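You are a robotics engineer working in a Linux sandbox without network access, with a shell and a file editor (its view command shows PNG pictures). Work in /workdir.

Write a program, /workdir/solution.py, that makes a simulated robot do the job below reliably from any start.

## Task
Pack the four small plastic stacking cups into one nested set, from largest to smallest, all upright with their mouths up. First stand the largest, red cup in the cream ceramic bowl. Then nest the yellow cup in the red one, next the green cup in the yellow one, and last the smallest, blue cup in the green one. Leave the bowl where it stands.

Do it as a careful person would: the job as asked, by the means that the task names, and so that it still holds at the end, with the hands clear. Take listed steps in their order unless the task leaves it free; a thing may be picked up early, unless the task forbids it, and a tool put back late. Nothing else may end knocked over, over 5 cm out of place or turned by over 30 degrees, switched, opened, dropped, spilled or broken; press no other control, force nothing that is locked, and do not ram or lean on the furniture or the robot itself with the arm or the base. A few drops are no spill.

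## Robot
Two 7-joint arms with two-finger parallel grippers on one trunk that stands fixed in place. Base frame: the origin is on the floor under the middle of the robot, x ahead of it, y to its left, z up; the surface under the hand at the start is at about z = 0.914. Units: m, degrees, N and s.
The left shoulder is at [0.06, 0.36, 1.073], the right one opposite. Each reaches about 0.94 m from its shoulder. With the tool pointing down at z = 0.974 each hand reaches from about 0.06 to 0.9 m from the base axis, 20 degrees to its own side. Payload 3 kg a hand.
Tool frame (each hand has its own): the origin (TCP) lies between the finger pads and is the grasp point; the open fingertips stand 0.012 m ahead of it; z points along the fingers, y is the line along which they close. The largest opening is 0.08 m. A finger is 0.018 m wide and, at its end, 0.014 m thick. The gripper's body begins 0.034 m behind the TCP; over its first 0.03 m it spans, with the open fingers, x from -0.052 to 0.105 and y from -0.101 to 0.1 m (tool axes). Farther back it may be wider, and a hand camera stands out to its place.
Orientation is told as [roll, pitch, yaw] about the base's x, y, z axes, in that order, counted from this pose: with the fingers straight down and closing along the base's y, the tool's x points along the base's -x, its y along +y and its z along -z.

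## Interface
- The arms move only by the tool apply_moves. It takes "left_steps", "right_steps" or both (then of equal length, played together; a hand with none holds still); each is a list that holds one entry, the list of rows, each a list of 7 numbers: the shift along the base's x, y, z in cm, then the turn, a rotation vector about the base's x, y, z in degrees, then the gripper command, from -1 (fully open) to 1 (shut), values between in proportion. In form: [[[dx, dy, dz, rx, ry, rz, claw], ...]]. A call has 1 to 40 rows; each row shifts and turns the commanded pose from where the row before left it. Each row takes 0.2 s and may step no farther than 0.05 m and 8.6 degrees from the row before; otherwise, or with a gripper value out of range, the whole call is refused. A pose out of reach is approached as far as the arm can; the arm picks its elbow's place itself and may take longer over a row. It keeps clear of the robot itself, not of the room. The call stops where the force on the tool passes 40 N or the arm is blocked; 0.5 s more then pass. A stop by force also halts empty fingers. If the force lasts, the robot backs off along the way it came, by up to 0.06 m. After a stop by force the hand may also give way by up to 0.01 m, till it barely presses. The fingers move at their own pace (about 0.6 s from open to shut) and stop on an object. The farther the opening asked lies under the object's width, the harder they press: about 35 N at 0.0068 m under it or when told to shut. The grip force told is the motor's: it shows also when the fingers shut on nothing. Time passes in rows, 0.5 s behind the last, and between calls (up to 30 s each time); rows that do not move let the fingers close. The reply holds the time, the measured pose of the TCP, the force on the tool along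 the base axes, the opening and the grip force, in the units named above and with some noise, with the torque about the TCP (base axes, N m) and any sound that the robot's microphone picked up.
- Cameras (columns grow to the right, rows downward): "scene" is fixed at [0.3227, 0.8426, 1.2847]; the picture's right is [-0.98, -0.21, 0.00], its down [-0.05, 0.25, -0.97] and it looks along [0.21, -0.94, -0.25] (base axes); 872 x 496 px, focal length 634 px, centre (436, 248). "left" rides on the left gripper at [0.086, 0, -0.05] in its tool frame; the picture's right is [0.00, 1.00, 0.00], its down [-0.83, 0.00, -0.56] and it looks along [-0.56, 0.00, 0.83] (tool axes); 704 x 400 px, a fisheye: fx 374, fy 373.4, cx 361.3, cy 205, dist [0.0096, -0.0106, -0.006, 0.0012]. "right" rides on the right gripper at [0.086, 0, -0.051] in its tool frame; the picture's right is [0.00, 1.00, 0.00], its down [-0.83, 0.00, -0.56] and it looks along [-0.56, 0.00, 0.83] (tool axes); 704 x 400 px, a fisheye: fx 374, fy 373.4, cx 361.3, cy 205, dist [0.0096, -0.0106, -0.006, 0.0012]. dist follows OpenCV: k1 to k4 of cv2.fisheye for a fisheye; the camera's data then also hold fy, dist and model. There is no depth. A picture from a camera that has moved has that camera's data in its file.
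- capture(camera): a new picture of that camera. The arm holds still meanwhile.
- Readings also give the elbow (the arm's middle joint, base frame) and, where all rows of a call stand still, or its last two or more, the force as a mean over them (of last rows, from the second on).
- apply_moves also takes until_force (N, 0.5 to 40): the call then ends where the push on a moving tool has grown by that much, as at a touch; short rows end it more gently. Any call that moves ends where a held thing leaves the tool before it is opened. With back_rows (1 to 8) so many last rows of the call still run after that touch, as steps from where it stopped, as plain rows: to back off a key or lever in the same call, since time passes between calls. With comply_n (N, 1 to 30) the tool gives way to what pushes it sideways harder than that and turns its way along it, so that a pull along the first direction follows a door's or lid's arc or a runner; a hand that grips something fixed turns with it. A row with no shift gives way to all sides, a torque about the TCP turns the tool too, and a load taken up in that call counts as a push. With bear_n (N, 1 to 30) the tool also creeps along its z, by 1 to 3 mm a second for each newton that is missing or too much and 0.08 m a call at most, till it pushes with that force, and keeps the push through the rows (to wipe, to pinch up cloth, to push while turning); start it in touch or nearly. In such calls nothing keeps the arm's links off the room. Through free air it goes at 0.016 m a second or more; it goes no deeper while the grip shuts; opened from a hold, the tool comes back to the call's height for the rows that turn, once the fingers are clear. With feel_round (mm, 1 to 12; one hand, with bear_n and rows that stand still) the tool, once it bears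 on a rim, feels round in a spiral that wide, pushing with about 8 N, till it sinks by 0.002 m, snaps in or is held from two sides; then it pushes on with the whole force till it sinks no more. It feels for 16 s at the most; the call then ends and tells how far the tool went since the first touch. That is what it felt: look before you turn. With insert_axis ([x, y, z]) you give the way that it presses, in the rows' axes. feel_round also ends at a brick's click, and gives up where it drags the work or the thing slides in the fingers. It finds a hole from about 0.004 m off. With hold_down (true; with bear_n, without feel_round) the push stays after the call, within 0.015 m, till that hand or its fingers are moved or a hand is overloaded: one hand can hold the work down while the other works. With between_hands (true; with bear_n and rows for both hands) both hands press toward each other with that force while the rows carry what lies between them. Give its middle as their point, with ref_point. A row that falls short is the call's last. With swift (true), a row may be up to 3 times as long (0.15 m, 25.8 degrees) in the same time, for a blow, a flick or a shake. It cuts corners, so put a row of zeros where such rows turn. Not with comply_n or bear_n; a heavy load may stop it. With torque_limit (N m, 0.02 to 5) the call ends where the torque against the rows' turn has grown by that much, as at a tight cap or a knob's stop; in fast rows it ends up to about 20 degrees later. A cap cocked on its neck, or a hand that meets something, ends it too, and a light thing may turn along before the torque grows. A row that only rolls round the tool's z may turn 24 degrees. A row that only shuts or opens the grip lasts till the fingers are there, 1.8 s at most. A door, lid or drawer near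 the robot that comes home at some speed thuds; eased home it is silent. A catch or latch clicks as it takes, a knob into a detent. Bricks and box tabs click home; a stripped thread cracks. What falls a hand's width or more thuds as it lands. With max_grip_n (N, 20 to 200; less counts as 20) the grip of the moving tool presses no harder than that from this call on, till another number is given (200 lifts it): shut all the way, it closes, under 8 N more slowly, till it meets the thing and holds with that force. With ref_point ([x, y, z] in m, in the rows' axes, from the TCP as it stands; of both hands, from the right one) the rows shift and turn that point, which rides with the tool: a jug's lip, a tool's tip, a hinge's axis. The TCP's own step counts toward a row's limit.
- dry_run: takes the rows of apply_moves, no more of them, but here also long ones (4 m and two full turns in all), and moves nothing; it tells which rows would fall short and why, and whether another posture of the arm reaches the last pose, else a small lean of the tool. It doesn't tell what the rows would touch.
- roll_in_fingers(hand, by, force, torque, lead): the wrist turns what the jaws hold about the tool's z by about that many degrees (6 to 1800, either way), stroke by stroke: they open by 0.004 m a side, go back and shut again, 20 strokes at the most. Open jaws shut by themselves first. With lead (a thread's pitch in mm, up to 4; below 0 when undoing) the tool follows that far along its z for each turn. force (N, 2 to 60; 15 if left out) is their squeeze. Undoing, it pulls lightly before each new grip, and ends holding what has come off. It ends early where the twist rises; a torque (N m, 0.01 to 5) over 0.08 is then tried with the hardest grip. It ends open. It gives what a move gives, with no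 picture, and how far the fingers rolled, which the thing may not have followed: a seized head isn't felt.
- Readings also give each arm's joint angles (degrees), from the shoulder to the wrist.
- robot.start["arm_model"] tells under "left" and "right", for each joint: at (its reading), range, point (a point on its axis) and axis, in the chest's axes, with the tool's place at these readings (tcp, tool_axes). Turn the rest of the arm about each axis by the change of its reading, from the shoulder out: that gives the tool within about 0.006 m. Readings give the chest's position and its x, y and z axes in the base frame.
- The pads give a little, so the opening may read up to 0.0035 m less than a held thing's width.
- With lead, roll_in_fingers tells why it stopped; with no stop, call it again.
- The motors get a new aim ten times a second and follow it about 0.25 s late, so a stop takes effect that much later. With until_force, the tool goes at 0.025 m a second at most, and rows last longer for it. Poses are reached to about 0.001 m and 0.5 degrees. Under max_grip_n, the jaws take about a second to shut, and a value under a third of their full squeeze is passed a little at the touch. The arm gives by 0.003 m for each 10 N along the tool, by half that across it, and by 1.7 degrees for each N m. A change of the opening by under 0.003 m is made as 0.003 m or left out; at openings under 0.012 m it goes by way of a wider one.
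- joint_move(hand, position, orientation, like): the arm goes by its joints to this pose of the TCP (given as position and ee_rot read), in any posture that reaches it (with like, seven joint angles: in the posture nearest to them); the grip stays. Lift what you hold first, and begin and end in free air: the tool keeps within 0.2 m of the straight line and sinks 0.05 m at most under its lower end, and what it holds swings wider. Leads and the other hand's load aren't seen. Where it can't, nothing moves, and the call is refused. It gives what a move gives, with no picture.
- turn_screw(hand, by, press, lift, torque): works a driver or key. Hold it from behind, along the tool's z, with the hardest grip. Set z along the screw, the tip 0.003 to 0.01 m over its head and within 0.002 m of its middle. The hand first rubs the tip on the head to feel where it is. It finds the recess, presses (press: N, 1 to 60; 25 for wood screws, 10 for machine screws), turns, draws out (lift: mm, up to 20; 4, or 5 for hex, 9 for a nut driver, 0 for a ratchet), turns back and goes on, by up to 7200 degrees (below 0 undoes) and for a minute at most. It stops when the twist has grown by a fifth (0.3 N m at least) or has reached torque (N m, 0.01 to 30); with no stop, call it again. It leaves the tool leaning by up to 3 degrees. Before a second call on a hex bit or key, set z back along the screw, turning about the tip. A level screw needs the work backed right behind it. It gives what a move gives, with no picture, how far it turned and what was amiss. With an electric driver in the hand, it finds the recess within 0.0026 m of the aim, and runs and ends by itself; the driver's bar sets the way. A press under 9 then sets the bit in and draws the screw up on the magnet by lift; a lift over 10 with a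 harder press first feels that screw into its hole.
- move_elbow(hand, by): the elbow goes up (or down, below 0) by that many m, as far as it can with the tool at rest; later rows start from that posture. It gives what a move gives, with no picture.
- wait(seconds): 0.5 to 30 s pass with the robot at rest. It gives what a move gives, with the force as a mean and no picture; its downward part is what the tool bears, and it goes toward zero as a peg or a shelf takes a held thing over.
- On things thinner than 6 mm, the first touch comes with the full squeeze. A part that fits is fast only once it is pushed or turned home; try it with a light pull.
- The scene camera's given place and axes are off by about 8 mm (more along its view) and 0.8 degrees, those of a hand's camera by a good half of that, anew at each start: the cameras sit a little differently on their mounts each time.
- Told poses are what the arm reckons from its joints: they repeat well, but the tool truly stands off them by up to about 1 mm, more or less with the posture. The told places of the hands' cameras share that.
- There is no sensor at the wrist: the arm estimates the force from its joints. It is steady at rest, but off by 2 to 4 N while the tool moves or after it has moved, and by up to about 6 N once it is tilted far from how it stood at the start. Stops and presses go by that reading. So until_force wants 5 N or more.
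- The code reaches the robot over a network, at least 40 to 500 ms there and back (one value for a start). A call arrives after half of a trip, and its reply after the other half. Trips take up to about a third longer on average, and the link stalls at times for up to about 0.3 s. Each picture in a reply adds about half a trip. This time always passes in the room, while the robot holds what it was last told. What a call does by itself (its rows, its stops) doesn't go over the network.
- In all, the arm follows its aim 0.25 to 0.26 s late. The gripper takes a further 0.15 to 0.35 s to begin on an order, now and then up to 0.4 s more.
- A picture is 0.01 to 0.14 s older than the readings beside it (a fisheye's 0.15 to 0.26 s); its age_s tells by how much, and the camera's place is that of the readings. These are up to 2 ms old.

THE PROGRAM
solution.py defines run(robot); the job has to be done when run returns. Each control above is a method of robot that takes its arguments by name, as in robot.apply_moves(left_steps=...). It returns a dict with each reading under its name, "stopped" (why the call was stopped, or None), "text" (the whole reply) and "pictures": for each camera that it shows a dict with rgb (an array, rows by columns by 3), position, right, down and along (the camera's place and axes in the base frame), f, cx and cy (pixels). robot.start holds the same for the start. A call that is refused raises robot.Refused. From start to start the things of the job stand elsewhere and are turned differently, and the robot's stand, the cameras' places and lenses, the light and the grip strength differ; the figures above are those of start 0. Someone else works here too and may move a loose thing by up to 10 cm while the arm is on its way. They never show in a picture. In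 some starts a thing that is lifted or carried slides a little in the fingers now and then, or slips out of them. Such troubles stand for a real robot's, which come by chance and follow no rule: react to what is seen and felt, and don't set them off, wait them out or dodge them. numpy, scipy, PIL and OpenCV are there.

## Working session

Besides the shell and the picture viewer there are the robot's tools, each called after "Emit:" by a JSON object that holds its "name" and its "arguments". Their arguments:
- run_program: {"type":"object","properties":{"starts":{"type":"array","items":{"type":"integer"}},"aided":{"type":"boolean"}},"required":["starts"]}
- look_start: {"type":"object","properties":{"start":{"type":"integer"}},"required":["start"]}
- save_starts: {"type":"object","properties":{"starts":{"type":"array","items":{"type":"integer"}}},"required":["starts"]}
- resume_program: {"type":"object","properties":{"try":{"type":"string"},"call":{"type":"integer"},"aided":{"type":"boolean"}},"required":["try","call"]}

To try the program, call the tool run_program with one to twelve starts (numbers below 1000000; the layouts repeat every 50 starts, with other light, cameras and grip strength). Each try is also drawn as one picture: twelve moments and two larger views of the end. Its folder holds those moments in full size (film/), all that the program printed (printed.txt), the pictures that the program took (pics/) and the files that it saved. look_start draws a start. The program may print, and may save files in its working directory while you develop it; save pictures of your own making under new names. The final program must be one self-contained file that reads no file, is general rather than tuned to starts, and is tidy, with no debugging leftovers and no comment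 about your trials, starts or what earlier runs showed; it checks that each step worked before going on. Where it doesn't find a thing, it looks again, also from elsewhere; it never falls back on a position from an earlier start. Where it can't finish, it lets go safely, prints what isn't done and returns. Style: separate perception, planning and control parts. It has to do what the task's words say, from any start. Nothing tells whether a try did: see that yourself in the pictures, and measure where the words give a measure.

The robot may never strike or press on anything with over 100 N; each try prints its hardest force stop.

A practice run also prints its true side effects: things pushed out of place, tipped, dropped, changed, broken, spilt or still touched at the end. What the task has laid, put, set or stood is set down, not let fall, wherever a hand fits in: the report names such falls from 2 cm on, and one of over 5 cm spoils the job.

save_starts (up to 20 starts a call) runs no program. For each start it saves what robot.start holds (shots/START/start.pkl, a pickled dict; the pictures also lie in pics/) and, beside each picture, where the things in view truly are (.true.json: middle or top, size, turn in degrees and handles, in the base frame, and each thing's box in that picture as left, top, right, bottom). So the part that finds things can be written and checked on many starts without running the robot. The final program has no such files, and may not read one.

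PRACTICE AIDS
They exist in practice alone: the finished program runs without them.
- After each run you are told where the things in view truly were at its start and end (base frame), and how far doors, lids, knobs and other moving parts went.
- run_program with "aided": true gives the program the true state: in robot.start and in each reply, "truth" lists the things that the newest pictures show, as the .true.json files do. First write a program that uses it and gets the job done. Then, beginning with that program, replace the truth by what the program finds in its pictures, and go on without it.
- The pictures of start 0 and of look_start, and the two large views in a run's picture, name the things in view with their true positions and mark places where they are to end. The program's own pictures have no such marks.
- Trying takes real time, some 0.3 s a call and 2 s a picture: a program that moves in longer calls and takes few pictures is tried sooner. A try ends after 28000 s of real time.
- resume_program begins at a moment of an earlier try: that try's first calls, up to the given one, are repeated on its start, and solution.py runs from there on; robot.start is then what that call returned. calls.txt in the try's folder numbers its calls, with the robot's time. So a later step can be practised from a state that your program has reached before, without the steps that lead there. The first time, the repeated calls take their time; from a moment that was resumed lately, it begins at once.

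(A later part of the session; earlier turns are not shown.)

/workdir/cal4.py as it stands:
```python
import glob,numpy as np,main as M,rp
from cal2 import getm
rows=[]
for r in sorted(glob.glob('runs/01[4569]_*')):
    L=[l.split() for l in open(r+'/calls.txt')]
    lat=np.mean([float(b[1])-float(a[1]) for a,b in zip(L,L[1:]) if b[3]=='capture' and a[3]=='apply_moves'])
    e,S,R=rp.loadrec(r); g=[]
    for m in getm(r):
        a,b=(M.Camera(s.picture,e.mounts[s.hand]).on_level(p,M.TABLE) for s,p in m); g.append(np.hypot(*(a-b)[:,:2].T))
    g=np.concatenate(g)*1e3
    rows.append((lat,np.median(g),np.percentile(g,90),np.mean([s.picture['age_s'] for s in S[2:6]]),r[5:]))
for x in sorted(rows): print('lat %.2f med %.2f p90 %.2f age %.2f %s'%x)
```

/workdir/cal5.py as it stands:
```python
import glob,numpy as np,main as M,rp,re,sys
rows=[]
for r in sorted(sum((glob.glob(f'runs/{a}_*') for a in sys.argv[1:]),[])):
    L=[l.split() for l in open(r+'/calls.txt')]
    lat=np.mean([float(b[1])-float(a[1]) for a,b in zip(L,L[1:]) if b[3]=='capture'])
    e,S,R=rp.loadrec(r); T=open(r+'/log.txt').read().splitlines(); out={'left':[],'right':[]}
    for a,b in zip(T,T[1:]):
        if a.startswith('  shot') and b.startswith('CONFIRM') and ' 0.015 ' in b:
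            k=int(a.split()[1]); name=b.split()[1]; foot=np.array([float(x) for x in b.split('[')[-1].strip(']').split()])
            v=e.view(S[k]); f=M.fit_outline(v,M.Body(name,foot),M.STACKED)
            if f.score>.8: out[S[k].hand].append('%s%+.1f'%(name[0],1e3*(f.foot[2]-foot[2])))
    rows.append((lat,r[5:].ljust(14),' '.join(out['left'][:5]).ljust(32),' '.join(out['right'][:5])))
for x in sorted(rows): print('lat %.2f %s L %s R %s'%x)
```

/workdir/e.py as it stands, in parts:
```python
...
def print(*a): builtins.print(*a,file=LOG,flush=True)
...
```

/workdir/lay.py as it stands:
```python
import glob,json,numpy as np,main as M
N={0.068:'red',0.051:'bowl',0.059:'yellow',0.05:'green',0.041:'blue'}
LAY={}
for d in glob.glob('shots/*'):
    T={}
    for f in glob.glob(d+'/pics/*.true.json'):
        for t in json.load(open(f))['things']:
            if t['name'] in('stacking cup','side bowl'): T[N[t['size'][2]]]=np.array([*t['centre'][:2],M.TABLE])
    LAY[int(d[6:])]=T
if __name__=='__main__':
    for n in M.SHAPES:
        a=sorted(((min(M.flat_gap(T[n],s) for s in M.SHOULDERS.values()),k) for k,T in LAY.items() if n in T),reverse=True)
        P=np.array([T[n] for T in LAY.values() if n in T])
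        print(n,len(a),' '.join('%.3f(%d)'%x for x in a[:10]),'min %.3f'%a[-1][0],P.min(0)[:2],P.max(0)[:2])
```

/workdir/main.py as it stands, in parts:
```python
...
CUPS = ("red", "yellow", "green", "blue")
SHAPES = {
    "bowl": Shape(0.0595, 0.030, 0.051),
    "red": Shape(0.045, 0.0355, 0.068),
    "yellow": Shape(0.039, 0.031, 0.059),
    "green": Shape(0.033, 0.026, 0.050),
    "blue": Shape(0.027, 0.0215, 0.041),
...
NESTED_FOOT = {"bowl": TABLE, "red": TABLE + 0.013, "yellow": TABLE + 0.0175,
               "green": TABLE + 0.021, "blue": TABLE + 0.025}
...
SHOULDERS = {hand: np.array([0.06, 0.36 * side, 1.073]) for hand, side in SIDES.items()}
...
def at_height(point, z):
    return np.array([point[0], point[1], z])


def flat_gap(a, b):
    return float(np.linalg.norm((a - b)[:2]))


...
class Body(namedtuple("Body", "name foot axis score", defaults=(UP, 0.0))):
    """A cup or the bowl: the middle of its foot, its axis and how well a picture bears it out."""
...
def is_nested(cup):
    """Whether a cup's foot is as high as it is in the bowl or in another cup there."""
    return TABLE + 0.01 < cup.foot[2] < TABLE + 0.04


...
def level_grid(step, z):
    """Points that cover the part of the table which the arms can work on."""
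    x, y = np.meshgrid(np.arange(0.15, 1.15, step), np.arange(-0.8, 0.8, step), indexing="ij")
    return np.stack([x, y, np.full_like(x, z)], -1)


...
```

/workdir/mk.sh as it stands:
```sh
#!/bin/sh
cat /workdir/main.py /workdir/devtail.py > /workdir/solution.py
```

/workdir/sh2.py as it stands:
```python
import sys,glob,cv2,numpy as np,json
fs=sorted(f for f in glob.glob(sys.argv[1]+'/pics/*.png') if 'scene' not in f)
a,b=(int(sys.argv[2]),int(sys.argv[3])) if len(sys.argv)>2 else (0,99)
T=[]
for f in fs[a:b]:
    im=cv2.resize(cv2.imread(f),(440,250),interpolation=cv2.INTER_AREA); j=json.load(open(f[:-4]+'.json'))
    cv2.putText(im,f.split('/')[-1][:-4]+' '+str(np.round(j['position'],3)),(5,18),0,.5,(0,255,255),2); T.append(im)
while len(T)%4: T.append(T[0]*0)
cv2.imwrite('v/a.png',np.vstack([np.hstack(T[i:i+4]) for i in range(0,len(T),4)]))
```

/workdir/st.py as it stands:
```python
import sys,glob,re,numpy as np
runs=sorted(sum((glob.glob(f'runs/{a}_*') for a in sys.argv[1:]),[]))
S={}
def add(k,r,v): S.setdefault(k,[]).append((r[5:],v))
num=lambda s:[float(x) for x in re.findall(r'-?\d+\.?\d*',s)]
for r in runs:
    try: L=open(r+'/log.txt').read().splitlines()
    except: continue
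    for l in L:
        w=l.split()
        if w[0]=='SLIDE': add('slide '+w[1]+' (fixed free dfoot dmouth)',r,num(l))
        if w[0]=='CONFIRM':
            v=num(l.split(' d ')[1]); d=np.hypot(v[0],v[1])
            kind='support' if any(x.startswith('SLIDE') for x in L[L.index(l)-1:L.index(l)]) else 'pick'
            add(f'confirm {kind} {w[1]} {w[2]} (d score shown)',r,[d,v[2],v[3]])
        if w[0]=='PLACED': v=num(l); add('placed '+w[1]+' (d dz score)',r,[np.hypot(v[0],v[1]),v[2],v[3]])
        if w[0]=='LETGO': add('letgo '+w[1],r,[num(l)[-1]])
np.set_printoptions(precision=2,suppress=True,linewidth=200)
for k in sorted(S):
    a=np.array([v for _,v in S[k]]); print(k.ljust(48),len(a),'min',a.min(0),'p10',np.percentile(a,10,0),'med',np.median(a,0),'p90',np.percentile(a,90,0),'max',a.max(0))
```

```bash
cd /workdir && sed -n 1,48p runs/020_start203/log.txt | cut -c1-170 | tail -30; python3 sh2.py runs/020_start203 9 17; echo; grep -n -B3 -A3 "CONFIRM green" runs/020_start265/log.txt | sed -n 14,40p | cut -c1-170; grep -h "Setback" runs/0{10,11,14,15,16,19}_*/printed.txt | sort | uniq -c
```

```text
  move 31.5 left to [0.7615 0.2745 0.9654] err [ 0.2 -0.2  0. ] F [1.2, -2.5, 2.1] w 0.023  
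  move 37.4 left to [0.7617 0.2743 0.9654] err [0. 0. 0.] F [1.0, -2.3, 1.5] w 0.0262  
  shot 8
PICKED green Stance(hand='left', lean=36, swing=0) Stance(hand='left', lean=36, swing=0) cost 32.1 goal [0.9029 0.033  0.914 ]
  move 40.9 left to [0.7617 0.2743 1.0588] err [-0.4 -0.1 -0.1] F [2.8, -1.3, 0.6] w 0.0262  
  move 42.9 left to [0.8338 0.0598 1.0788] err [0.6 0.9 0.3] F [3.6, -0.7, 0.4] w 0.0264  
  shot 9
SLIDE green alike 0.97 free 0.91 dfoot 0.5 dmouth 0.6
  move 46.1 left to [0.9001 0.0341 1.0588] err [-0.   0.1  0. ] F [0.9, -0.8, 0.1] w 0.0264  
  move 50.4 left to [0.9001 0.0341 0.9728] err [ 0.4  0.2 -0.2] F [3.3, -0.3, 0.4] w 0.0264 {'until_force': 8} 
  move 52.5 left to [0.9001 0.0341 0.9568] err [0.2 0.  8.8] F [2.6, -1.5, 2.1] w 0.0264 {'until_force': 6} stopped in row 7 (left hand): the force on the tool changed 
LETGO green foot [0.9028 0.0332 0.9148] dz 0.8
  move 54.5 left to [0.9003 0.0341 0.9656] err [-0.1 -0.2  0.1] F [1.9, -1.1, 1.0] w 0.0125  
  move 56.1 left to [0.9002 0.0339 1.045 ] err [ 0.  -0.5 -1.6] F [3.3, -0.9, 1.2] w 0.0125  
  move 57.3 left to [0.8561 0.0512 1.0498] err [-0.9  0.7  0.8] F [2.9, 0.7, 0.5] w 0.0125  
  shot 10
PLACED green d [0.2 0.3 2.3] score 1.00
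  move 63.8 left to [0.5  0.5  1.22] err [0.5 0.4 0.5] F [3.0, 0.6, -1.5] w 0.0125  
  move 68.4 right to [0.8517 0.0093 1.0502] err [-0.8 -0.4 -0.8] F [1.2, 0.3, -0.2] w 0.0058  
  shot 11
CONFIRM green 0.015 d [ 0.1 -2.3] score 1.00 shown 1.00 [0.9032 0.031  0.914 ]
  move 72.3 right to [0.9004 0.0297 0.9902] err [-1.6 -0.3 -0.1] F [0.1, 2.0, 0.5] w 0.0058  
  shot 12
CONFIRM green 0.004 d [0. 0.] score 0.00 shown 0.58 [0.9032 0.031  0.914 ]
  move 79.9 right to [0.8988 0.0294 1.045 ] err [-1.3 -1.4 -0.3] F [1.0, 0.4, 0.0] w 0.0058  
  move 83.3 right to [ 0.8393 -0.25    1.045 ] err [ 0.1  0.9 -0.6] F [0.2, -1.7, 0.5] w 0.0  
  shot 13
CONFIRM blue 0.015 d [0.6 2.9] score 1.00 shown 1.00 [ 0.87   -0.2429  0.914 ]
  move 87.2 right to [ 0.8682 -0.2431  0.9809] err [-0.6 -0.6  1.3] F [1.2, 0.8, -0.7] w 0.0  
  shot 14

38-  shot 11
39:CONFIRM green 0.015 d [-1.7 -0.5] score 1.00 shown 1.00 [0.771  0.2363 0.914 ]
40-  move 75.5 right to [0.7687 0.2344 0.9902] err [-0.3  0.3 -0.8] F [-0.4, 0.2, -1.4] w 0.0034  
41-  shot 12
42:CONFIRM green 0.004 d [0. 0.] score 0.00 shown 0.58 [0.771  0.2363 0.914 ]
43-  move 80.7 right to [0.7684 0.2347 1.045 ] err [-1.6 -1.1 -1. ] F [-1.2, 1.4, -0.3] w 0.0034  
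44-  move 86.7 right to [ 0.5  -0.5   1.22] err [0.6 1.9 0.2] F [-0.4, -0.5, -0.6] w 0.0034  
45-  move 89.7 left to [0.7312 0.2912 1.0498] err [ 0.8 -1.  -0.3] F [-0.2, 0.7, 1.5] w 0.0049  
46-  shot 13
47:CONFIRM green 0.015 d [1.7 0.4] score 1.00 shown 1.00 [0.7587 0.2889 0.914 ]
48-  move 92.9 left to [0.7573 0.2891 0.9898] err [ 0.4 -0.3  0.6] F [-1.7, -1.2, 0.5] w 0.0049  
49-  shot 14
50:CONFIRM green 0.004 d [-0.6  0.3] score 1.00 shown 0.71 [0.7581 0.2892 0.914 ]
51-  move 96.6 left to [0.7573 0.2891 0.9648] err [-0.6  0.  -0.7] F [0.2, 0.3, 1.5] w 0.0049 {'until_force': 8} 
52-  move 98.0 left to [0.7567 0.2891 0.9641] err [ 0.1 -0.1  0.4] F [0.1, 0.3, 1.5] w 0.0228  
53-  move 103.9 left to [0.7568 0.289  0.9645] err [ 0.   0.  -0.1] F [0.3, 0.3, 1.2] w 0.0266  
--
69-  move 130.8 left to [0.5  0.5  1.22] err [ 2.3 -1.2  0.2] F [1.9, 1.3, -0.5] w 0.0125  
70-  move 135.9 right to [0.7296 0.2011 1.0502] err [-0.3  1.1 -0.2] F [-1.7, 0.2, -0.9] w 0.0034  
71-  shot 18
72:CONFIRM green 0.015 d [-2.  -0.9] score 1.00 shown 1.00 [0.771  0.2367 0.914 ]
73-  move 139.5 right to [0.7687 0.2347 0.9902] err [-0.6  0.5 -0.3] F [-1.0, 0.5, -1.5] w 0.0034  
74-  shot 19
75:CONFIRM green 0.004 d [0.4 0.4] score 1.00 shown 0.58 [0.7715 0.2371 0.914 ]
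76-  move 143.3 right to [0.7687 0.2347 0.9652] err [ 0.2 -0.   1.7] F [-0.2, 0.6, 0.1] w 0.0034 {'until_force': 8} 
77-  move 144.8 right to [0.7689 0.2347 0.9669] err [-0.4 -0.4  0.9] F [1.1, 0.1, 1.4] w 0.0232  
78-  move 150.7 right to [0.7685 0.2343 0.9678] err [0.  0.  0.3] F [1.1, 0.3, 1.5] w 0.0262  
      1 Setback: the blue cup is not where it was.
      1 Setback: the bowl is not where it was.
      1 Setback: the green cup is not where it was.
      1 Setback: the hand has no room at the green cup.
     18 Setback: the red cup does not stand where it was expected.
     11 Setback: the red cup is not where it was.
      4 Setback: the yellow cup does not stand where it was expected.
      5 Setback: the yellow cup is not where it was.
     15 Setback: the yellow cup met something on its way down.
```

View /workdir/v/a.png

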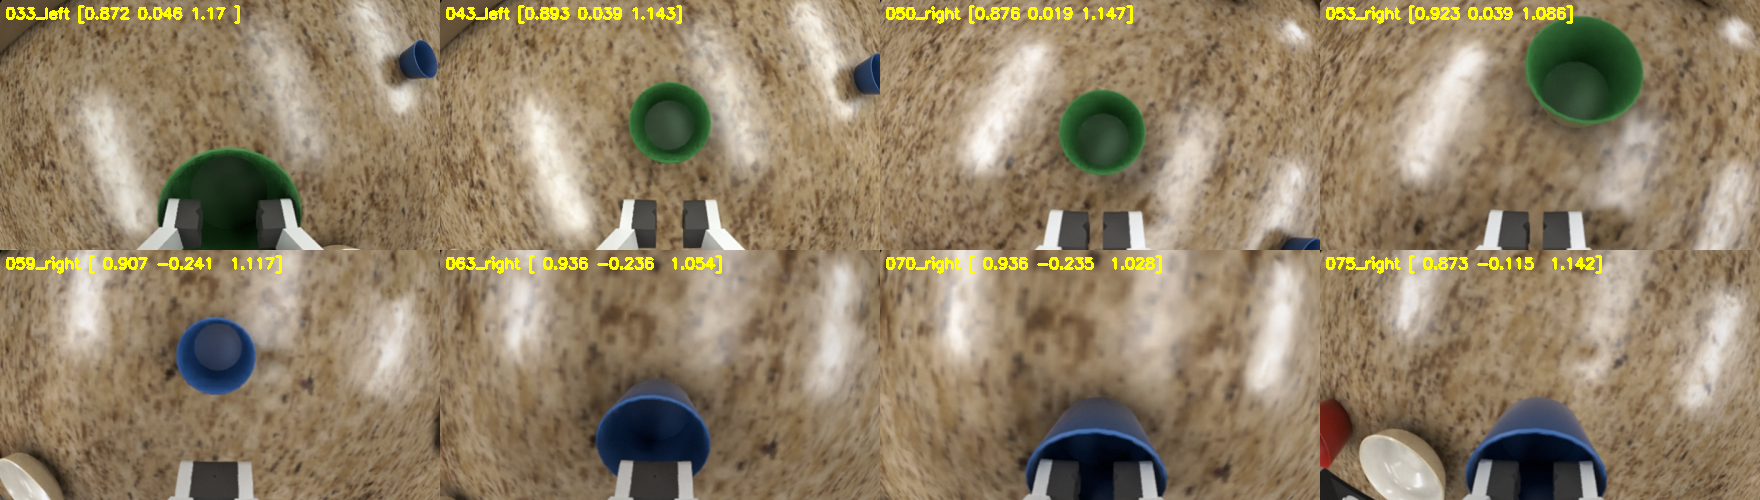

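```bash
cd /workdir && grep -B4 "PICKED green" runs/019_start152/log.txt runs/019_start215/log.txt runs/019_start238/log.txt | cut -c1-150; grep -h SLIDE runs/020_*/log.txt | sort | awk '{print $2,$4,$6,$8,$10}' | tr '\n' ';'; grep -n -A12 "Stance(hand='left', lean=52" runs/020_start265/log.txt | cut -c1-190; ./mk.sh; tail -3 solution.py
```

```text
runs/019_start152/log.txt-  move 101.2 left to [0.6836 0.1806 0.9648] err [-0.5 -0.3 -0.3] F [-2.3, 0.4, 2.2] w 0.0054 {'until_force': 8} 
runs/019_start152/log.txt-  move 102.8 left to [0.6831 0.1803 0.9645] err [-0.1  0.1  0. ] F [-2.3, 0.4, 2.3] w 0.023  
runs/019_start152/log.txt-  move 108.8 left to [0.683  0.1804 0.9645] err [ 0.1  0.  -0.1] F [-2.4, 0.4, 2.0] w 0.0257  
runs/019_start152/log.txt-  shot 20
runs/019_start152/log.txt:PICKED green Stance(hand='left', lean=12, swing=0) Stance(hand='left', lean=12, swing=0) cost 1.4 goal [0.6781 0.0037 0.935 
--
runs/019_start215/log.txt-  move 72.1 left to [0.6954 0.1883 0.9648] err [0.6 0.6 0.1] F [0.1, 2.3, 0.7] w 0.0047 {'until_force': 8} 
runs/019_start215/log.txt-  move 73.2 left to [0.696  0.1889 0.9649] err [ 0.2 -0.1  0. ] F [0.2, 2.1, 0.5] w 0.023  
runs/019_start215/log.txt-  move 78.8 left to [0.6962 0.1888 0.9649] err [ 0.   0.  -0.1] F [0.2, 2.2, 0.2] w 0.0265  
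runs/019_start215/log.txt-  shot 20
runs/019_start215/log.txt:PICKED green Stance(hand='left', lean=12, swing=0) Stance(hand='left', lean=12, swing=0) cost 1.4 goal [ 0.6684 -0.0103  0.9
--
runs/019_start238/log.txt-  move 114.5 left to [0.9589 0.2177 0.9646] err [-0.1 -0.5 -3.8] F [-4.7, 0.6, -1.1] w 0.0053 {'until_force': 8} 
runs/019_start238/log.txt-  move 116.2 left to [0.9588 0.2172 0.9608] err [ 0.2 -0.2  4.5] F [-3.5, 1.6, 1.8] w 0.0215  
runs/019_start238/log.txt-  move 123.4 left to [0.959  0.217  0.9653] err [-0.3  0.1  0.4] F [-3.3, 1.8, 0.4] w 0.0241  
runs/019_start238/log.txt-  shot 22
runs/019_start238/log.txt:PICKED green Stance(hand='left', lean=40, swing=0) Stance(hand='left', lean=40, swing=0) cost 41.2 goal [ 0.5271 -0.0094  0.
blue 0.85 0.85 2.0 1.7;blue 0.88 0.94 2.4 2.2;blue 0.90 0.97 1.9 1.1;blue 0.93 1.00 1.8 2.4;blue 0.95 0.89 3.6 3.4;blue 0.96 0.81 2.1 2.0;blue 0.96 0.98 1.8 2.1;blue 0.96 1.00 2.0 2.4;blue 0.98 0.76 1.0 1.0;blue 0.98 0.81 4.3 4.2;green -0.08 0.89 7.0 6.4;green 0.88 1.00 1.8 1.8;green 0.91 0.98 2.1 1.9;green 0.92 0.95 1.9 1.7;green 0.94 0.83 3.2 3.0;green 0.94 0.98 0.9 0.7;green 0.94 1.00 1.7 1.5;green 0.97 0.91 0.5 0.6;179:PICKED green Stance(hand='left', lean=52, swing=0) Stance(hand='left', lean=52, swing=0) cost 52.3 goal [0.59  0.12  0.914]
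180-  move 349.4 left to [ 0.777  -0.2379  1.0604] err [ 0.3 -0.2 -3.1] F [1.6, -0.2, -0.1] w 0.0289  
181-  move 353.9 left to [0.5094 0.1565 1.0804] err [0.2 0.  0.2] F [-0.2, 0.3, 1.2] w 0.0289  
182-  shot 41
183-SLIDE green alike -0.08 free 0.89 dfoot 7.0 dmouth 6.4
184-  move 358.1 left to [0.5854 0.1219 1.0633] err [0.4 0.2 0.1] F [-0.3, 1.1, 0.4] w 0.0289  
185-  move 362.4 left to [0.5854 0.1219 0.9773] err [-0.2  0.2 -0.5] F [1.2, 1.5, -0.8] w 0.0289 {'until_force': 8} 
186-  move 364.3 left to [0.5854 0.1219 0.9613] err [-0.1  0.5 12.6] F [0.7, 1.0, -0.8] w 0.0289 {'until_force': 6} stopped in row 5 (left hand): the force on the tool changed 
187-LETGO green foot [0.5898 0.1206 0.9186] dz 4.6
188-  move 366.2 left to [0.5853 0.1224 0.9739] err [ 0.4 -0.3  0.7] F [0.0, 0.4, 1.4] w 0.0129  
189-  move 367.8 left to [0.5857 0.1221 1.045 ] err [-0.6  0.5 -0.2] F [-1.0, 1.0, 0.2] w 0.0129  
190-  move 369.0 left to [0.533  0.1458 1.0514] err [ 0.6 -0.2 -1.2] F [1.1, 1.8, 0.3] w 0.0129  
191-  shot 42
        _run0(robot)
    finally:
        _pk.dump(_REC, open("rec.pkl", "wb"))
```

Emit:
{"name": "run_program", "arguments": {"starts": [163,169,184,26,70,27,5,36,219,269,263,288]}}

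```text
start 163: the program ran to its end; ended at 161 s after 117 calls; force stops 0; side effects: none; picture: runs/021_start163/film.png
truly, at the start (base frame, m): stacking cup middle [0.633, 0.067, 0.948], turned 72.0 degrees; side bowl middle [0.813, 0.04, 0.94], turned -117.0 degrees; stacking cup middle [0.58, -0.284, 0.943], turned 68.0 degrees; stacking cup middle [0.929, -0.106, 0.939], turned 107.0 degrees; stacking cup middle [0.938, -0.328, 0.934], turned -117.0 degrees
truly, at the end (base frame, m): stacking cup middle [0.813, 0.04, 0.961], turned 77.0 degrees; side bowl middle [0.813, 0.04, 0.94], turned -117.0 degrees; stacking cup middle [0.813, 0.04, 0.961], turned 96.0 degrees; stacking cup middle [0.814, 0.04, 0.96], turned 118.0 degrees; stacking cup middle [0.815, 0.04, 0.96], turned -107.0 degrees
All four cups are nested in the bowl.

start 169: the program ran to its end; ended at 189 s after 143 calls; force stops 0; side effects: none; picture: runs/021_start169/film.png
truly, at the start (base frame, m): stacking cup middle [0.748, 0.318, 0.948], turned 179.0 degrees; side bowl middle [0.507, 0.008, 0.94], turned -153.0 degrees; stacking cup middle [0.595, -0.367, 0.943], turned -79.0 degrees; stacking cup middle [0.963, 0.154, 0.939], turned 124.0 degrees; stacking cup middle [0.775, -0.139, 0.934], turned 147.0 degrees
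truly, at the end (base frame, m): stacking cup middle [0.507, 0.008, 0.961], turned 144.0 degrees; side bowl middle [0.507, 0.008, 0.94], turned -153.0 degrees; stacking cup middle [0.507, 0.009, 0.961], turned -38.0 degrees; stacking cup middle [0.506, 0.008, 0.96], turned 98.0 degrees; stacking cup middle [0.505, 0.008, 0.96], turned 169.0 degrees; paper plate middle [0.81, -0.625, 0.924], turned 90.0 degrees
truly, parts that move: label roll cover turns from 0 (shut) to 100 (open) degrees: -0 at the start, -0 to -0 on the way, -0 at the end
All four cups are nested in the bowl.

start 184: the program ran to its end; ended at 206 s after 142 calls; force stops 0; side effects: none; picture: runs/021_start184/film.png
truly, at the start (base frame, m): stacking cup middle [0.555, 0.125, 0.948], turned 176.0 degrees; side bowl middle [0.903, 0.071, 0.94], turned -113.0 degrees; stacking cup middle [0.682, -0.211, 0.943], turned -175.0 degrees; stacking cup middle [0.758, 0.319, 0.939], turned 62.0 degrees; stacking cup middle [0.861, -0.11, 0.934], turned 125.0 degrees
truly, at the end (base frame, m): stacking cup middle [0.903, 0.072, 0.961], turned -176.0 degrees; side bowl middle [0.903, 0.072, 0.94], turned -113.0 degrees; stacking cup middle [0.904, 0.072, 0.961], turned -152.0 degrees; stacking cup middle [0.904, 0.072, 0.96], turned 45.0 degrees; stacking cup middle [0.905, 0.072, 0.96], turned 131.0 degrees
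All four cups are nested in the bowl.

start 26: the program ran to its end; ended at 164 s after 119 calls; force stops 0; side effects: none; picture: runs/021_start26/film.png
truly, at the start (base frame, m): stacking cup middle [0.629, 0.152, 0.948], turned -174.0 degrees; side bowl middle [0.616, -0.013, 0.94], turned 17.0 degrees; stacking cup middle [0.754, -0.363, 0.943], turned 175.0 degrees; stacking cup middle [0.783, 0.009, 0.939], turned 107.0 degrees; stacking cup middle [0.878, -0.041, 0.934], turned 77.0 degrees
truly, at the end (base frame, m): stacking cup middle [0.616, -0.013, 0.961], turned 172.0 degrees; side bowl middle [0.616, -0.013, 0.94], turned 18.0 degrees; stacking cup middle [0.616, -0.013, 0.961], turned -153.0 degrees; stacking cup middle [0.616, -0.014, 0.96], turned 100.0 degrees; stacking cup middle [0.616, -0.013, 0.96], turned 85.0 degrees
truly, parts that move: serving drawer slides from 0 (shut) to 430 (open) mm: 0 at the start, 0 to 0 on the way, 0 at the end; wrap top drawer slides from 0 (shut) to 430 (open) mm: 0 at the start, 0 to 0 on the way, 0 at the end
All four cups are nested in the bowl.

start 70: the program ran to its end; ended at 156 s after 125 calls; force stops 0; side effects: none; picture: runs/021_start70/film.png
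truly, at the start (base frame, m): stacking cup middle [0.341, 0.188, 0.948], turned -164.0 degrees; side bowl middle [0.42, 0.033, 0.94], turned -60.0 degrees; stacking cup middle [0.433, -0.266, 0.943], turned 105.0 degrees; stacking cup middle [0.572, 0.205, 0.939], turned 1.0 degrees; stacking cup middle [0.722, 0.135, 0.934], turned 20.0 degrees
truly, at the end (base frame, m): stacking cup middle [0.42, 0.033, 0.961], turned 179.0 degrees; side bowl middle [0.42, 0.033, 0.94], turned -61.0 degrees; stacking cup middle [0.421, 0.032, 0.961], turned 138.0 degrees; stacking cup middle [0.42, 0.032, 0.96], turned -24.0 degrees; stacking cup middle [0.42, 0.032, 0.96], turned -3.0 degrees; paper plate middle [0.66, -0.525, 0.924], turned 90.0 degrees; chocolate cookie middle [0.668, -0.532, 0.924], turned 90.0 degrees; pothos cutting middle [0.846, -0.486, 1.029], turned 90.0 degrees; glass plant bowl middle [0.845, -0.5, 0.976], turned 90.0 degrees
truly, parts that move: wrap top drawer slides from 0 (shut) to 430 (open) mm: 0 at the start, 0 to 0 on the way, 0 at the end; wrap second drawer slides from 0 (shut) to 430 (open) mm: 0 at the start, 0 to 0 on the way, 0 at the end; party top drawer slides from 0 (shut) to 430 (open) mm: 0 at the start, 0 to 0 on the way, 0 at the end
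Setback: the yellow cup does not stand where it was expected.
All four cups are nested in the bowl.

start 27: the program ran to its end; ended at 194 s after 142 calls; force stops 0; side effects: none; picture: runs/021_start27/film.png
truly, at the start (base frame, m): stacking cup middle [0.834, 0.268, 0.948], turned -172.0 degrees; side bowl middle [0.84, 0.103, 0.94], turned 61.0 degrees; stacking cup middle [0.804, -0.251, 0.943], turned 100.0 degrees; stacking cup middle [0.576, 0.132, 0.939], turned 40.0 degrees; stacking cup middle [0.578, -0.151, 0.934], turned -95.0 degrees
truly, at the end (base frame, m): stacking cup middle [0.84, 0.103, 0.961], turned 177.0 degrees; side bowl middle [0.84, 0.103, 0.94], turned 61.0 degrees; stacking cup middle [0.84, 0.102, 0.961], turned 142.0 degrees; stacking cup middle [0.84, 0.101, 0.96], turned 46.0 degrees; stacking cup middle [0.84, 0.1, 0.96], turned -71.0 degrees
All four cups are nested in the bowl.

start 5: the program ran to its end; ended at 158 s after 126 calls; force stops 0; side effects: none; picture: runs/021_start5/film.png
truly, at the start (base frame, m): stacking cup middle [0.594, -0.118, 0.948], turned -174.0 degrees; side bowl middle [0.772, -0.085, 0.94], turned -68.0 degrees; stacking cup middle [0.646, -0.531, 0.943], turned -157.0 degrees; stacking cup middle [0.761, 0.148, 0.939], turned -18.0 degrees; stacking cup middle [0.904, -0.238, 0.934], turned 54.0 degrees
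truly, at the end (base frame, m): stacking cup middle [0.772, -0.085, 0.961], turned -169.0 degrees; side bowl middle [0.772, -0.085, 0.94], turned -68.0 degrees; stacking cup middle [0.773, -0.086, 0.961], turned -125.0 degrees; stacking cup middle [0.773, -0.085, 0.96], turned -30.0 degrees; stacking cup middle [0.774, -0.085, 0.96], turned 87.0 degrees
Setback: the yellow cup does not stand where it was expected.
All four cups are nested in the bowl.

start 36: the program ran to its end; ended at 148 s after 125 calls; force stops 0; side effects: none; picture: runs/021_start36/film.png
truly, at the start (base frame, m): stacking cup middle [0.625, 0.263, 0.948], turned -91.0 degrees; side bowl middle [0.405, -0.111, 0.94], turned -155.0 degrees; stacking cup middle [0.479, -0.402, 0.943], turned 176.0 degrees; stacking cup middle [0.61, -0.033, 0.939], turned -155.0 degrees; stacking cup middle [0.856, -0.253, 0.934], turned -62.0 degrees; wrap top drawer middle [0.559, -0.29, 0.77], slid to 0.0 (shut 0.0, open 0.43)
truly, at the end (base frame, m): stacking cup middle [0.405, -0.11, 0.961], turned -133.0 degrees; side bowl middle [0.405, -0.11, 0.94], turned -155.0 degrees; stacking cup middle [0.405, -0.11, 0.961], turned -136.0 degrees; stacking cup middle [0.404, -0.111, 0.96], turned -143.0 degrees; stacking cup middle [0.404, -0.112, 0.96], turned 8.0 degrees; paper plate middle [0.71, -0.675, 0.924], turned 90.0 degrees; chocolate cookie middle [0.718, -0.682, 0.924], turned 90.0 degrees
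truly, parts that move: wrap top drawer slides from 0 (shut) to 430 (open) mm: 0 at the start, 0 to 0 on the way, 0 at the end
Setback: the yellow cup does not stand where it was expected.
All four cups are nested in the bowl.

start 219: the program ran to its end; ended at 193 s after 143 calls; force stops 0; side effects: none; picture: runs/021_start219/film.png
truly, at the start (base frame, m): stacking cup middle [0.748, 0.318, 0.948], turned 179.0 degrees; side bowl middle [0.507, 0.008, 0.94], turned -153.0 degrees; stacking cup middle [0.595, -0.367, 0.943], turned -80.0 degrees; stacking cup middle [0.963, 0.154, 0.939], turned 124.0 degrees; stacking cup middle [0.775, -0.139, 0.934], turned 147.0 degrees
truly, at the end (base frame, m): stacking cup middle [0.507, 0.008, 0.961], turned 144.0 degrees; side bowl middle [0.507, 0.008, 0.94], turned -153.0 degrees; stacking cup middle [0.508, 0.008, 0.961], turned -39.0 degrees; stacking cup middle [0.508, 0.007, 0.96], turned 97.0 degrees; stacking cup middle [0.509, 0.007, 0.96], turned 168.0 degrees; paper plate middle [0.81, -0.625, 0.924], turned 90.0 degrees
truly, parts that move: label roll cover turns from 0 (shut) to 100 (open) degrees: -0 at the start, -0 to -0 on the way, -0 at the end
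All four cups are nested in the bowl.

start 269: the program ran to its end; ended at 203 s after 151 calls; force stops 0; side effects: none; picture: runs/021_start269/film.png
truly, at the start (base frame, m): stacking cup middle [0.748, 0.318, 0.948], turned 179.0 degrees; side bowl middle [0.507, 0.008, 0.94], turned -153.0 degrees; stacking cup middle [0.595, -0.367, 0.943], turned -79.0 degrees; stacking cup middle [0.963, 0.154, 0.939], turned 124.0 degrees; stacking cup middle [0.775, -0.139, 0.934], turned 147.0 degrees
truly, at the end (base frame, m): stacking cup middle [0.507, 0.008, 0.961], turned 145.0 degrees; side bowl middle [0.507, 0.008, 0.94], turned -153.0 degrees; stacking cup middle [0.508, 0.007, 0.961], turned -38.0 degrees; stacking cup middle [0.508, 0.007, 0.96], turned 99.0 degrees; stacking cup middle [0.509, 0.006, 0.96], turned 174.0 degrees; paper plate middle [0.81, -0.625, 0.924], turned 90.0 degrees
truly, parts that move: label roll cover turns from 0 (shut) to 100 (open) degrees: -0 at the start, -0 to -0 on the way, -0 at the end
Setback: the blue cup does not stand where it was expected.
All four cups are nested in the bowl.

start 263: the program ran to its end; ended at 209 s after 117 calls; force stops 0; side effects: none; picture: runs/021_start263/film.png
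truly, at the start (base frame, m): stacking cup middle [0.633, 0.067, 0.948], turned 72.0 degrees; side bowl middle [0.813, 0.04, 0.94], turned -117.0 degrees; stacking cup middle [0.58, -0.284, 0.943], turned 68.0 degrees; stacking cup middle [0.929, -0.106, 0.939], turned 107.0 degrees; stacking cup middle [0.938, -0.328, 0.934], turned -117.0 degrees
truly, at the end (base frame, m): stacking cup middle [0.813, 0.04, 0.961], turned 75.0 degrees; side bowl middle [0.813, 0.04, 0.94], turned -117.0 degrees; stacking cup middle [0.813, 0.04, 0.961], turned 95.0 degrees; stacking cup middle [0.813, 0.039, 0.96], turned 120.0 degrees; stacking cup middle [0.815, 0.039, 0.96], turned -93.0 degrees
truly, parts that move: serving drawer slides from 0 (shut) to 430 (open) mm: 0 at the start, 0 to 0 on the way, 0 at the end; wrap top drawer slides from 0 (shut) to 430 (open) mm: 0 at the start, 0 to 0 on the way, 0 at the end
All four cups are nested in the bowl.

start 288: the program ran to its end; ended at 216 s after 127 calls; force stops 0; side effects: none; picture: runs/021_start288/film.png
truly, at the start (base frame, m): stacking cup middle [0.568, 0.35, 0.948], turned -157.0 degrees; side bowl middle [0.528, -0.01, 0.94], turned -172.0 degrees; stacking cup middle [0.562, -0.277, 0.943], turned 35.0 degrees; stacking cup middle [0.961, 0.218, 0.939], turned -144.0 degrees; stacking cup middle [0.908, -0.274, 0.934], turned -173.0 degrees
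truly, at the end (base frame, m): stacking cup middle [0.529, -0.009, 0.961], turned -172.0 degrees; side bowl middle [0.528, -0.01, 0.94], turned -172.0 degrees; stacking cup middle [0.529, -0.01, 0.961], turned 65.0 degrees; stacking cup middle [0.529, -0.009, 0.96], turned -172.0 degrees; stacking cup middle [0.53, -0.008, 0.96], turned -140.0 degrees; paper plate middle [0.81, -0.575, 0.924], turned 90.0 degrees; chocolate cookie middle [0.818, -0.582, 0.924], turned 90.0 degrees
Setback: the red cup does not stand where it was expected.
All four cups are nested in the bowl.
```

```bash
cd /workdir && python3 st.py 021 | cut -c1-210; python3 cal5.py 021; sed -i "s/01\[4569\]_/021_/" cal4.py && python3 cal4.py; grep -A3 -B3 "CONFIRM blue" runs/021_start269/log.txt | cut -c1-160 | head -40
```

```text
confirm pick blue 0.004 (d score shown)          14 min [0.   0.   0.62] p10 [0.22 0.79 0.63] med [0.38 0.91 0.67] p90 [1.11 0.98 0.7 ] max [1.26 1.   0.7 ]
confirm pick blue 0.015 (d score shown)          14 min [0.32 1.   1.  ] p10 [1.22 1.   1.  ] med [2.58 1.   1.  ] p90 [6.59 1.   1.  ] max [8.66 1.   1.  ]
confirm pick green 0.004 (d score shown)         15 min [0.1  0.94 0.56] p10 [0.21 0.97 0.57] med [0.36 1.   0.68] p90 [0.72 1.   0.72] max [0.95 1.   0.72]
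confirm pick green 0.015 (d score shown)         15 min [0.22 1.   1.  ] p10 [0.31 1.   1.  ] med [1.53 1.   1.  ] p90 [5.12 1.   1.  ] max [5.64 1.   1.  ]
confirm pick red 0.004 (d score shown)           13 min [0.   0.   0.57] p10 [0.11 0.77 0.62] med [0.22 0.98 0.67] p90 [0.53 1.   0.73] max [0.58 1.   0.73]
confirm pick red 0.015 (d score shown)           13 min [0.5  0.97 1.  ] p10 [0.86 0.99 1.  ] med [2.62 1.   1.  ] p90 [4.76 1.   1.  ] max [9.02 1.   1.  ]
confirm pick yellow 0.004 (d score shown)        16 min [0.  0.  0.6] p10 [0.   0.   0.67] med [0.21 0.99 0.7 ] p90 [0.46 1.   0.72] max [0.6  1.   0.72]
confirm pick yellow 0.015 (d score shown)        16 min [0.   0.97 1.  ] p10 [0.58 0.98 1.  ] med [2.98 1.   1.  ] p90 [8.15 1.   1.  ] max [9.18 1.   1.  ]
confirm support bowl 0.007 (d score shown)       11 min [0.36 0.8  0.47] p10 [0.42 0.8  0.51] med [0.81 0.92 0.55] p90 [1.17 0.98 0.56] max [1.34 1.   0.56]
confirm support bowl 0.015 (d score shown)       12 min [0.64 0.63 0.54] p10 [0.78 0.67 0.56] med [1.8  0.82 0.71] p90 [3.36 0.99 0.74] max [3.64 0.99 0.75]
confirm support green 0.007 (d score shown)      12 min [0.2  0.98 0.45] p10 [0.37 1.   0.48] med [0.71 1.   0.56] p90 [1.27 1.   0.61] max [1.35 1.   0.61]
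confirm support green 0.015 (d score shown)      12 min [0.14 0.77 1.  ] p10 [0.23 0.98 1.  ] med [1.11 1.   1.  ] p90 [2.44 1.   1.  ] max [2.8 1.  1. ]
confirm support red 0.007 (d score shown)        11 min [0.2  0.98 0.41] p10 [0.32 0.99 0.5 ] med [0.76 1.   0.52] p90 [1.08 1.   0.53] max [1.12 1.   0.54]
confirm support red 0.015 (d score shown)        12 min [0.1  0.99 0.69] p10 [0.15 0.99 0.75] med [0.68 1.   0.76] p90 [2.01 1.   0.77] max [2.69 1.   0.78]
confirm support yellow 0.007 (d score shown)     8 min [0.2  0.96 0.51] p10 [0.26 0.96 0.54] med [0.5  1.   0.56] p90 [0.98 1.   0.57] max [1.12 1.   0.58]
confirm support yellow 0.015 (d score shown)     12 min [0.1  0.99 0.81] p10 [0.4  0.99 0.82] med [1.89 1.   0.84] p90 [2.94 1.   0.93] max [3.36 1.   1.  ]
letgo blue                                       13 min [-0.6] p10 [-0.5] med [-0.1] p90 [0.7] max [1.5]
letgo green                                      15 min [-0.4] p10 [-0.06] med [0.7] p90 [1.66] max [2.4]
letgo red                                        12 min [-0.1] p10 [0.1] med [0.7] p90 [1.09] max [1.5]
letgo yellow                                     13 min [-0.6] p10 [-0.58] med [-0.1] p90 [0.74] max [1.3]
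placed blue (d dz score)                         13 min [ 0.2  -1.7   0.98] p10 [ 0.67 -0.06  1.  ] med [1.58 3.   1.  ] p90 [2.21 4.3  1.  ] max [2.34 4.4  1.  ]
placed green (d dz score)                        15 min [ 0.4  -0.8   0.98] p10 [0.8 0.  1. ] med [1.17 2.1  1.  ] p90 [1.67 4.24 1.  ] max [1.97 5.1  1.  ]
placed red (d dz score)                          12 min [ 0.2 -3.2  1. ] p10 [ 0.23 -2.48  1.  ] med [ 0.5 -0.8  1. ] p90 [1.09 0.84 1.  ] max [2.86 1.4  1.  ]
placed yellow (d dz score)                       13 min [ 0.36 -2.    1.  ] p10 [ 0.46 -1.14  1.  ] med [1.02 1.1  1.  ] p90 [1.64 2.22 1.  ] max [1.66 2.9  1.  ]
slide blue (fixed free dfoot dmouth)             25 min [0.67 0.81 0.6  0.4 ] p10 [0.69 0.82 1.1  1.22] med [0.81 0.93 2.   1.9 ] p90 [0.93 1.   3.42 2.58] max [0.96 1.   5.4  3.1 ]
slide green (fixed free dfoot dmouth)            27 min [0.78 0.85 0.8  0.7 ] p10 [0.82 0.88 1.16 1.16] med [0.9  0.98 1.9  1.7 ] p90 [0.94 1.   2.8  2.68] max [0.97 1.   3.5  3.4 ]
slide red (fixed free dfoot dmouth)              24 min [0.79 0.7  0.9  1.2 ] p10 [0.83 0.88 0.93 1.23] med [0.89 0.98 1.55 1.75] p90 [0.93 1.   7.2  2.5 ] max [ 0.95  1.   10.    4.2 ]
slide yellow (fixed free dfoot dmouth)           25 min [0.74 0.96 0.3  0.3 ] p10 [0.8  0.98 0.74 0.74] med [0.87 1.   1.5  1.6 ] p90 [0.92 1.   2.66 2.46] max [0.95 1.   3.2  2.8 ]
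lat 0.04 021_start169   L r-2.7 g-0.9 g-1.4                R y-2.5 b-2.5
lat 0.05 021_start70    L g+2.1 b+0.7                      R r+1.3 y+0.8 y+0.9
lat 0.05 021_start26    L r+0.2 g+1.4                      R y-0.0 b-0.3
lat 0.05 021_start163   L r+1.0 y+1.5                      R g+2.1 b+0.8
lat 0.06 021_start219   L r-1.2 g+0.3 g-0.1                R y-0.9 b-0.4
lat 0.06 021_start269   L r-1.6 g+0.7 g-0.2                R y-1.2 b-0.8 b-0.8
lat 0.06 021_start5     L g+1.4                            R r-0.3 y-0.1 y-0.3 b+0.3
lat 0.08 021_start27    L r-2.9 y-2.8 g-1.5 b-2.2          R y-1.9
lat 0.08 021_start36    L r-3.1                            R y-1.4 y-1.6 g-0.7 b-1.0
lat 0.08 021_start184   L r-1.6 y-2.2 g+0.1 b-1.5          R b-1.9
lat 0.34 021_start288   L r-2.0 g-0.6                      R r-2.4 y-2.4 b-1.8
lat 0.45 021_start263   L r-0.2 y-0.1                      R g+2.6 b+1.5
lat nan med 0.35 p90 0.87 age 0.24 021_start163
lat nan med 0.44 p90 0.92 age 0.22 021_start169
lat nan med 0.38 p90 0.79 age 0.21 021_start184
lat nan med 0.41 p90 0.85 age 0.20 021_start219
lat nan med 0.54 p90 1.34 age 0.19 021_start26
lat nan med 0.47 p90 1.08 age 0.21 021_start263
lat nan med 0.47 p90 1.03 age 0.20 021_start269
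lat nan med 0.37 p90 0.87 age 0.19 021_start27
lat nan med 0.45 p90 1.00 age 0.20 021_start288
lat nan med 0.33 p90 0.80 age 0.21 021_start36
lat nan med 0.36 p90 0.86 age 0.22 021_start5
lat nan med 0.32 p90 0.75 age 0.21 021_start70
  move 158.8 left to [0.5  0.5  1.22] err [-0.4  1.2  0. ] F [-1.1, 0.3, -0.5] w 0.0128  
  move 161.9 right to [ 0.7511 -0.1524  1.045 ] err [ 0.5  1.2 -0.6] F [0.4, -1.5, -1.1] w 0.0  
  shot 29
CONFIRM blue 0.015 d [0.3 5.3] score 1.00 shown 1.00 [ 0.7762 -0.1397  0.914 ]
  move 164.1 right to [ 0.7749 -0.1401  0.9808] err [-0.4 -0.2  0.6] F [1.2, -0.4, -0.2] w 0.0  
  shot 30
CONFIRM blue 0.004 d [0. 0.] score 0.00 shown 0.69 [ 0.7762 -0.1397  0.914 ]
  move 166.8 right to [ 0.7745 -0.1405  1.045 ] err [-0.1  0.2  0.2] F [1.0, -0.5, -1.8] w 0.0  
  move 168.0 right to [ 0.7623 -0.2291  1.045 ] err [ 0.1  0.5 -0.2] F [1.8, -0.2, 0.0] w 0.0  
  shot 31
CONFIRM blue 0.015 d [1.  1.7] score 1.00 shown 1.00 [ 0.7888 -0.2226  0.914 ]
  move 170.9 right to [ 0.7874 -0.2229  0.9808] err [ 0.  -0.3 -0.1] F [0.8, -0.7, -0.5] w 0.0  
  shot 32
CONFIRM blue 0.004 d [-1.  -0.5] score 0.90 shown 0.70 [ 0.7878 -0.2231  0.914 ]
  move 174.4 right to [ 0.7874 -0.2229  0.9558] err [0.3 0.2 0.9] F [1.3, -0.4, -0.5] w 0.0 {'until_force': 8} 
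  move 175.4 right to [ 0.7877 -0.2227  0.9567] err [-0.1  0.1  0. ] F [1.1, -0.2, -0.6] w 0.0108  
  move 181.0 right to [ 0.7876 -0.2226  0.9567] err [ 0.1  0.  -0.2] F [1.3, -0.3, -0.8] w 0.0134  
numpy/_core/fromnumeric.py:3860: RuntimeWarning: Mean of empty slice.
  return _methods._mean(a, axis=axis, dtype=dtype,
numpy/_core/_methods.py:144: RuntimeWarning: invalid value encountered in scalar divide
  ret = ret.dtype.type(ret / rcount)
```

```bash
cd /workdir && cat > mc.py <<'E'
import numpy as np,main as A,main_v2 as B,sys
from lay import LAY
rng=np.random.default_rng(1)
bare=A.level_grid(0.03,A.TABLE).reshape(-1,3); bare=bare[(bare[:,0]>.33)&(bare[:,0]<1.05)&(abs(bare[:,1])<.5)]
def plan(M,T,k):
    name=M.CUPS[k]; th=[M.Body(n,M.at_height(T['bowl'],M.NESTED_FOOT[n])) for n in('bowl',*M.CUPS[:k])]+[M.Body(n,T[n]) for n in M.CUPS[k:]]
    r=M.plan_routes(M.Body(name,T[name]),M.Body(name,M.at_height(T['bowl'],M.NESTED_FOOT[name])),th,bare)
    return r[0] if r else None
part=int(sys.argv[1]); n=[0,0,0]
for key in sorted(LAY)[part::2]:
    T=LAY[key]
    for k in range(4):
        a,b=plan(A,T,k),plan(B,T,k)
        if a is None or b is None or a[1:3]!=b[1:3]: print('layout',key,A.CUPS[k],a and (a[1:3],A.is_nested(a.goal)),b and (b[1:3],A.is_nested(b.goal)))
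        for _ in range(2):
            nm=A.CUPS[k]
            while True:
                t=rng.uniform(0,7); p=T[nm]+rng.uniform(.04,.1)*np.array([np.cos(t),np.sin(t),0])
                if all(A.flat_gap(p,T[o])>A.SHAPES[o].rim+A.SHAPES[nm].rim+.01 for o in('bowl',*A.CUPS[k+1:])): break
            U={**T,nm:p}; a,b=plan(A,U,k),plan(B,U,k); n[0]+=1; n[1]+=a is not None; n[2]+=b is not None
            if a is None: print('   miss',key,nm,p.round(3),'%.3f'%min(A.flat_gap(p,s) for s in A.SHOULDERS.values()),'old ok' if b else '')
print(n)
E
(python3 mc.py 0 > mc0.txt 2>&1 &  python3 mc.py 1 > mc1.txt 2>&1; wait); cat mc0.txt mc1.txt | sed 's/Stance//g; s/hand=//g' | cut -c1-230
cat > noroute.py <<'E'

_plan0 = plan_routes
_asked = Counter()
def plan_routes(cup, seat, things, bare):
    _asked[cup.name] += 1
    return [] if cup.name == "blue" or _asked[cup.name] == 1 else _plan0(cup, seat, things, bare)
E
cat main.py devtail.py noroute.py > solution.py
```

```text
   miss 6 green [1.013 0.102 0.914] 0.987 
   miss 6 green [0.993 0.119 0.914] 0.963 
layout 28 blue ((('right', lean=28, swing=0), ('right', lean=28, swing=0)), np.True_) ((('right', lean=32, swing=0), ('right', lean=32, swing=0)), np.True_)
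layout 38 green ((('left', lean=36, swing=0), ('left', lean=36, swing=0)), np.True_) ((('left', lean=40, swing=0), ('left', lean=40, swing=0)), np.True_)
   miss 38 green [1.006 0.184 0.914] 0.962 
[160, 157, 154]
   miss 19 green [1.017 0.218 0.914] 0.968 
   miss 25 blue [ 1.031 -0.251  0.914] 0.977 
layout 39 blue ((('right', lean=32, swing=0), ('right', lean=32, swing=0)), np.True_) ((('right', lean=36, swing=0), ('right', lean=36, swing=0)), np.False_)
[160, 158, 155]
```

Emit:
{"name": "run_program", "arguments": {"starts": [311]}}

```text
start 311: the program ran to its end; ended at 328 s after 210 calls; force stops 0; side effects: none; picture: runs/022_start311/film.png
truly, at the start (base frame, m): stacking cup middle [0.557, 0.339, 0.948], turned 168.0 degrees; side bowl middle [0.406, 0.038, 0.94], turned 65.0 degrees; stacking cup middle [0.44, -0.391, 0.943], turned -67.0 degrees; stacking cup middle [0.736, 0.091, 0.939], turned 5.0 degrees; stacking cup middle [0.57, -0.145, 0.934], turned -169.0 degrees; paper plate middle [0.61, -0.575, 0.924], turned 90.0 degrees; pothos cutting middle [0.796, -0.536, 1.029], turned 90.0 degrees; chocolate cookie middle [0.618, -0.582, 0.924], turned 90.0 degrees; wrap top drawer middle [0.46, -0.19, 0.77], slid to 0.0 (shut 0.0, open 0.43)
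truly, at the end (base frame, m): stacking cup middle [0.406, 0.038, 0.961], turned 128.0 degrees; side bowl middle [0.406, 0.038, 0.94], turned 65.0 degrees; stacking cup middle [0.406, 0.037, 0.961], turned -14.0 degrees; stacking cup middle [0.407, 0.036, 0.96], turned -16.0 degrees; stacking cup middle [0.57, -0.145, 0.934], turned -169.0 degrees; paper plate middle [0.61, -0.575, 0.924], turned 90.0 degrees; chocolate cookie middle [0.618, -0.582, 0.924], turned 90.0 degrees; pothos cutting middle [0.796, -0.536, 1.029], turned 90.0 degrees; glass plant bowl middle [0.795, -0.55, 0.976], turned 90.0 degrees; apricot jam jar lid middle [0.82, -0.678, 0.997], turned 55.0 degrees
truly, parts that move: wrap top drawer slides from 0 (shut) to 430 (open) mm: 0 at the start, 0 to 0 on the way, 0 at the end; party top drawer slides from 0 (shut) to 430 (open) mm: 0 at the start, 0 to 0 on the way, 0 at the end; wrap second drawer slides from 0 (shut) to 430 (open) mm: 0 at the start, 0 to 0 on the way, 0 at the end; label roll cover turns from 0 (shut) to 100 (open) degrees: -0 at the start, -0 to -0 on the way, -0 at the end
Setback: no hand can take the red cup to its place.
Setback: no hand can take the yellow cup to its place.
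Setback: no hand can take the green cup to its place.
Setback: no hand can take the blue cup to its place.
Setback: no hand can take the blue cup to its place.
Setback: no hand can take the blue cup to its place.
Setback: no hand can take the blue cup to its place.
Setback: no hand can take the blue cup to its place.
Setback: no hand can take the blue cup to its place.
Setback: no hand can take the blue cup to its place.
Setback: no hand can take the blue cup to its place.
Setback: no hand can take the blue cup to its place.
Setback: no hand can take the blue cup to its place.
Setback: no hand can take the blue cup to its place.
Setback: no hand can take the blue cup to its place.
Setback: no hand can take the blue cup to its place.
Setback: no hand can take the blue cup to its place.
Not done: too many setbacks, the last being that no hand can take the blue cup to its place. Cups not nested: blue.
```

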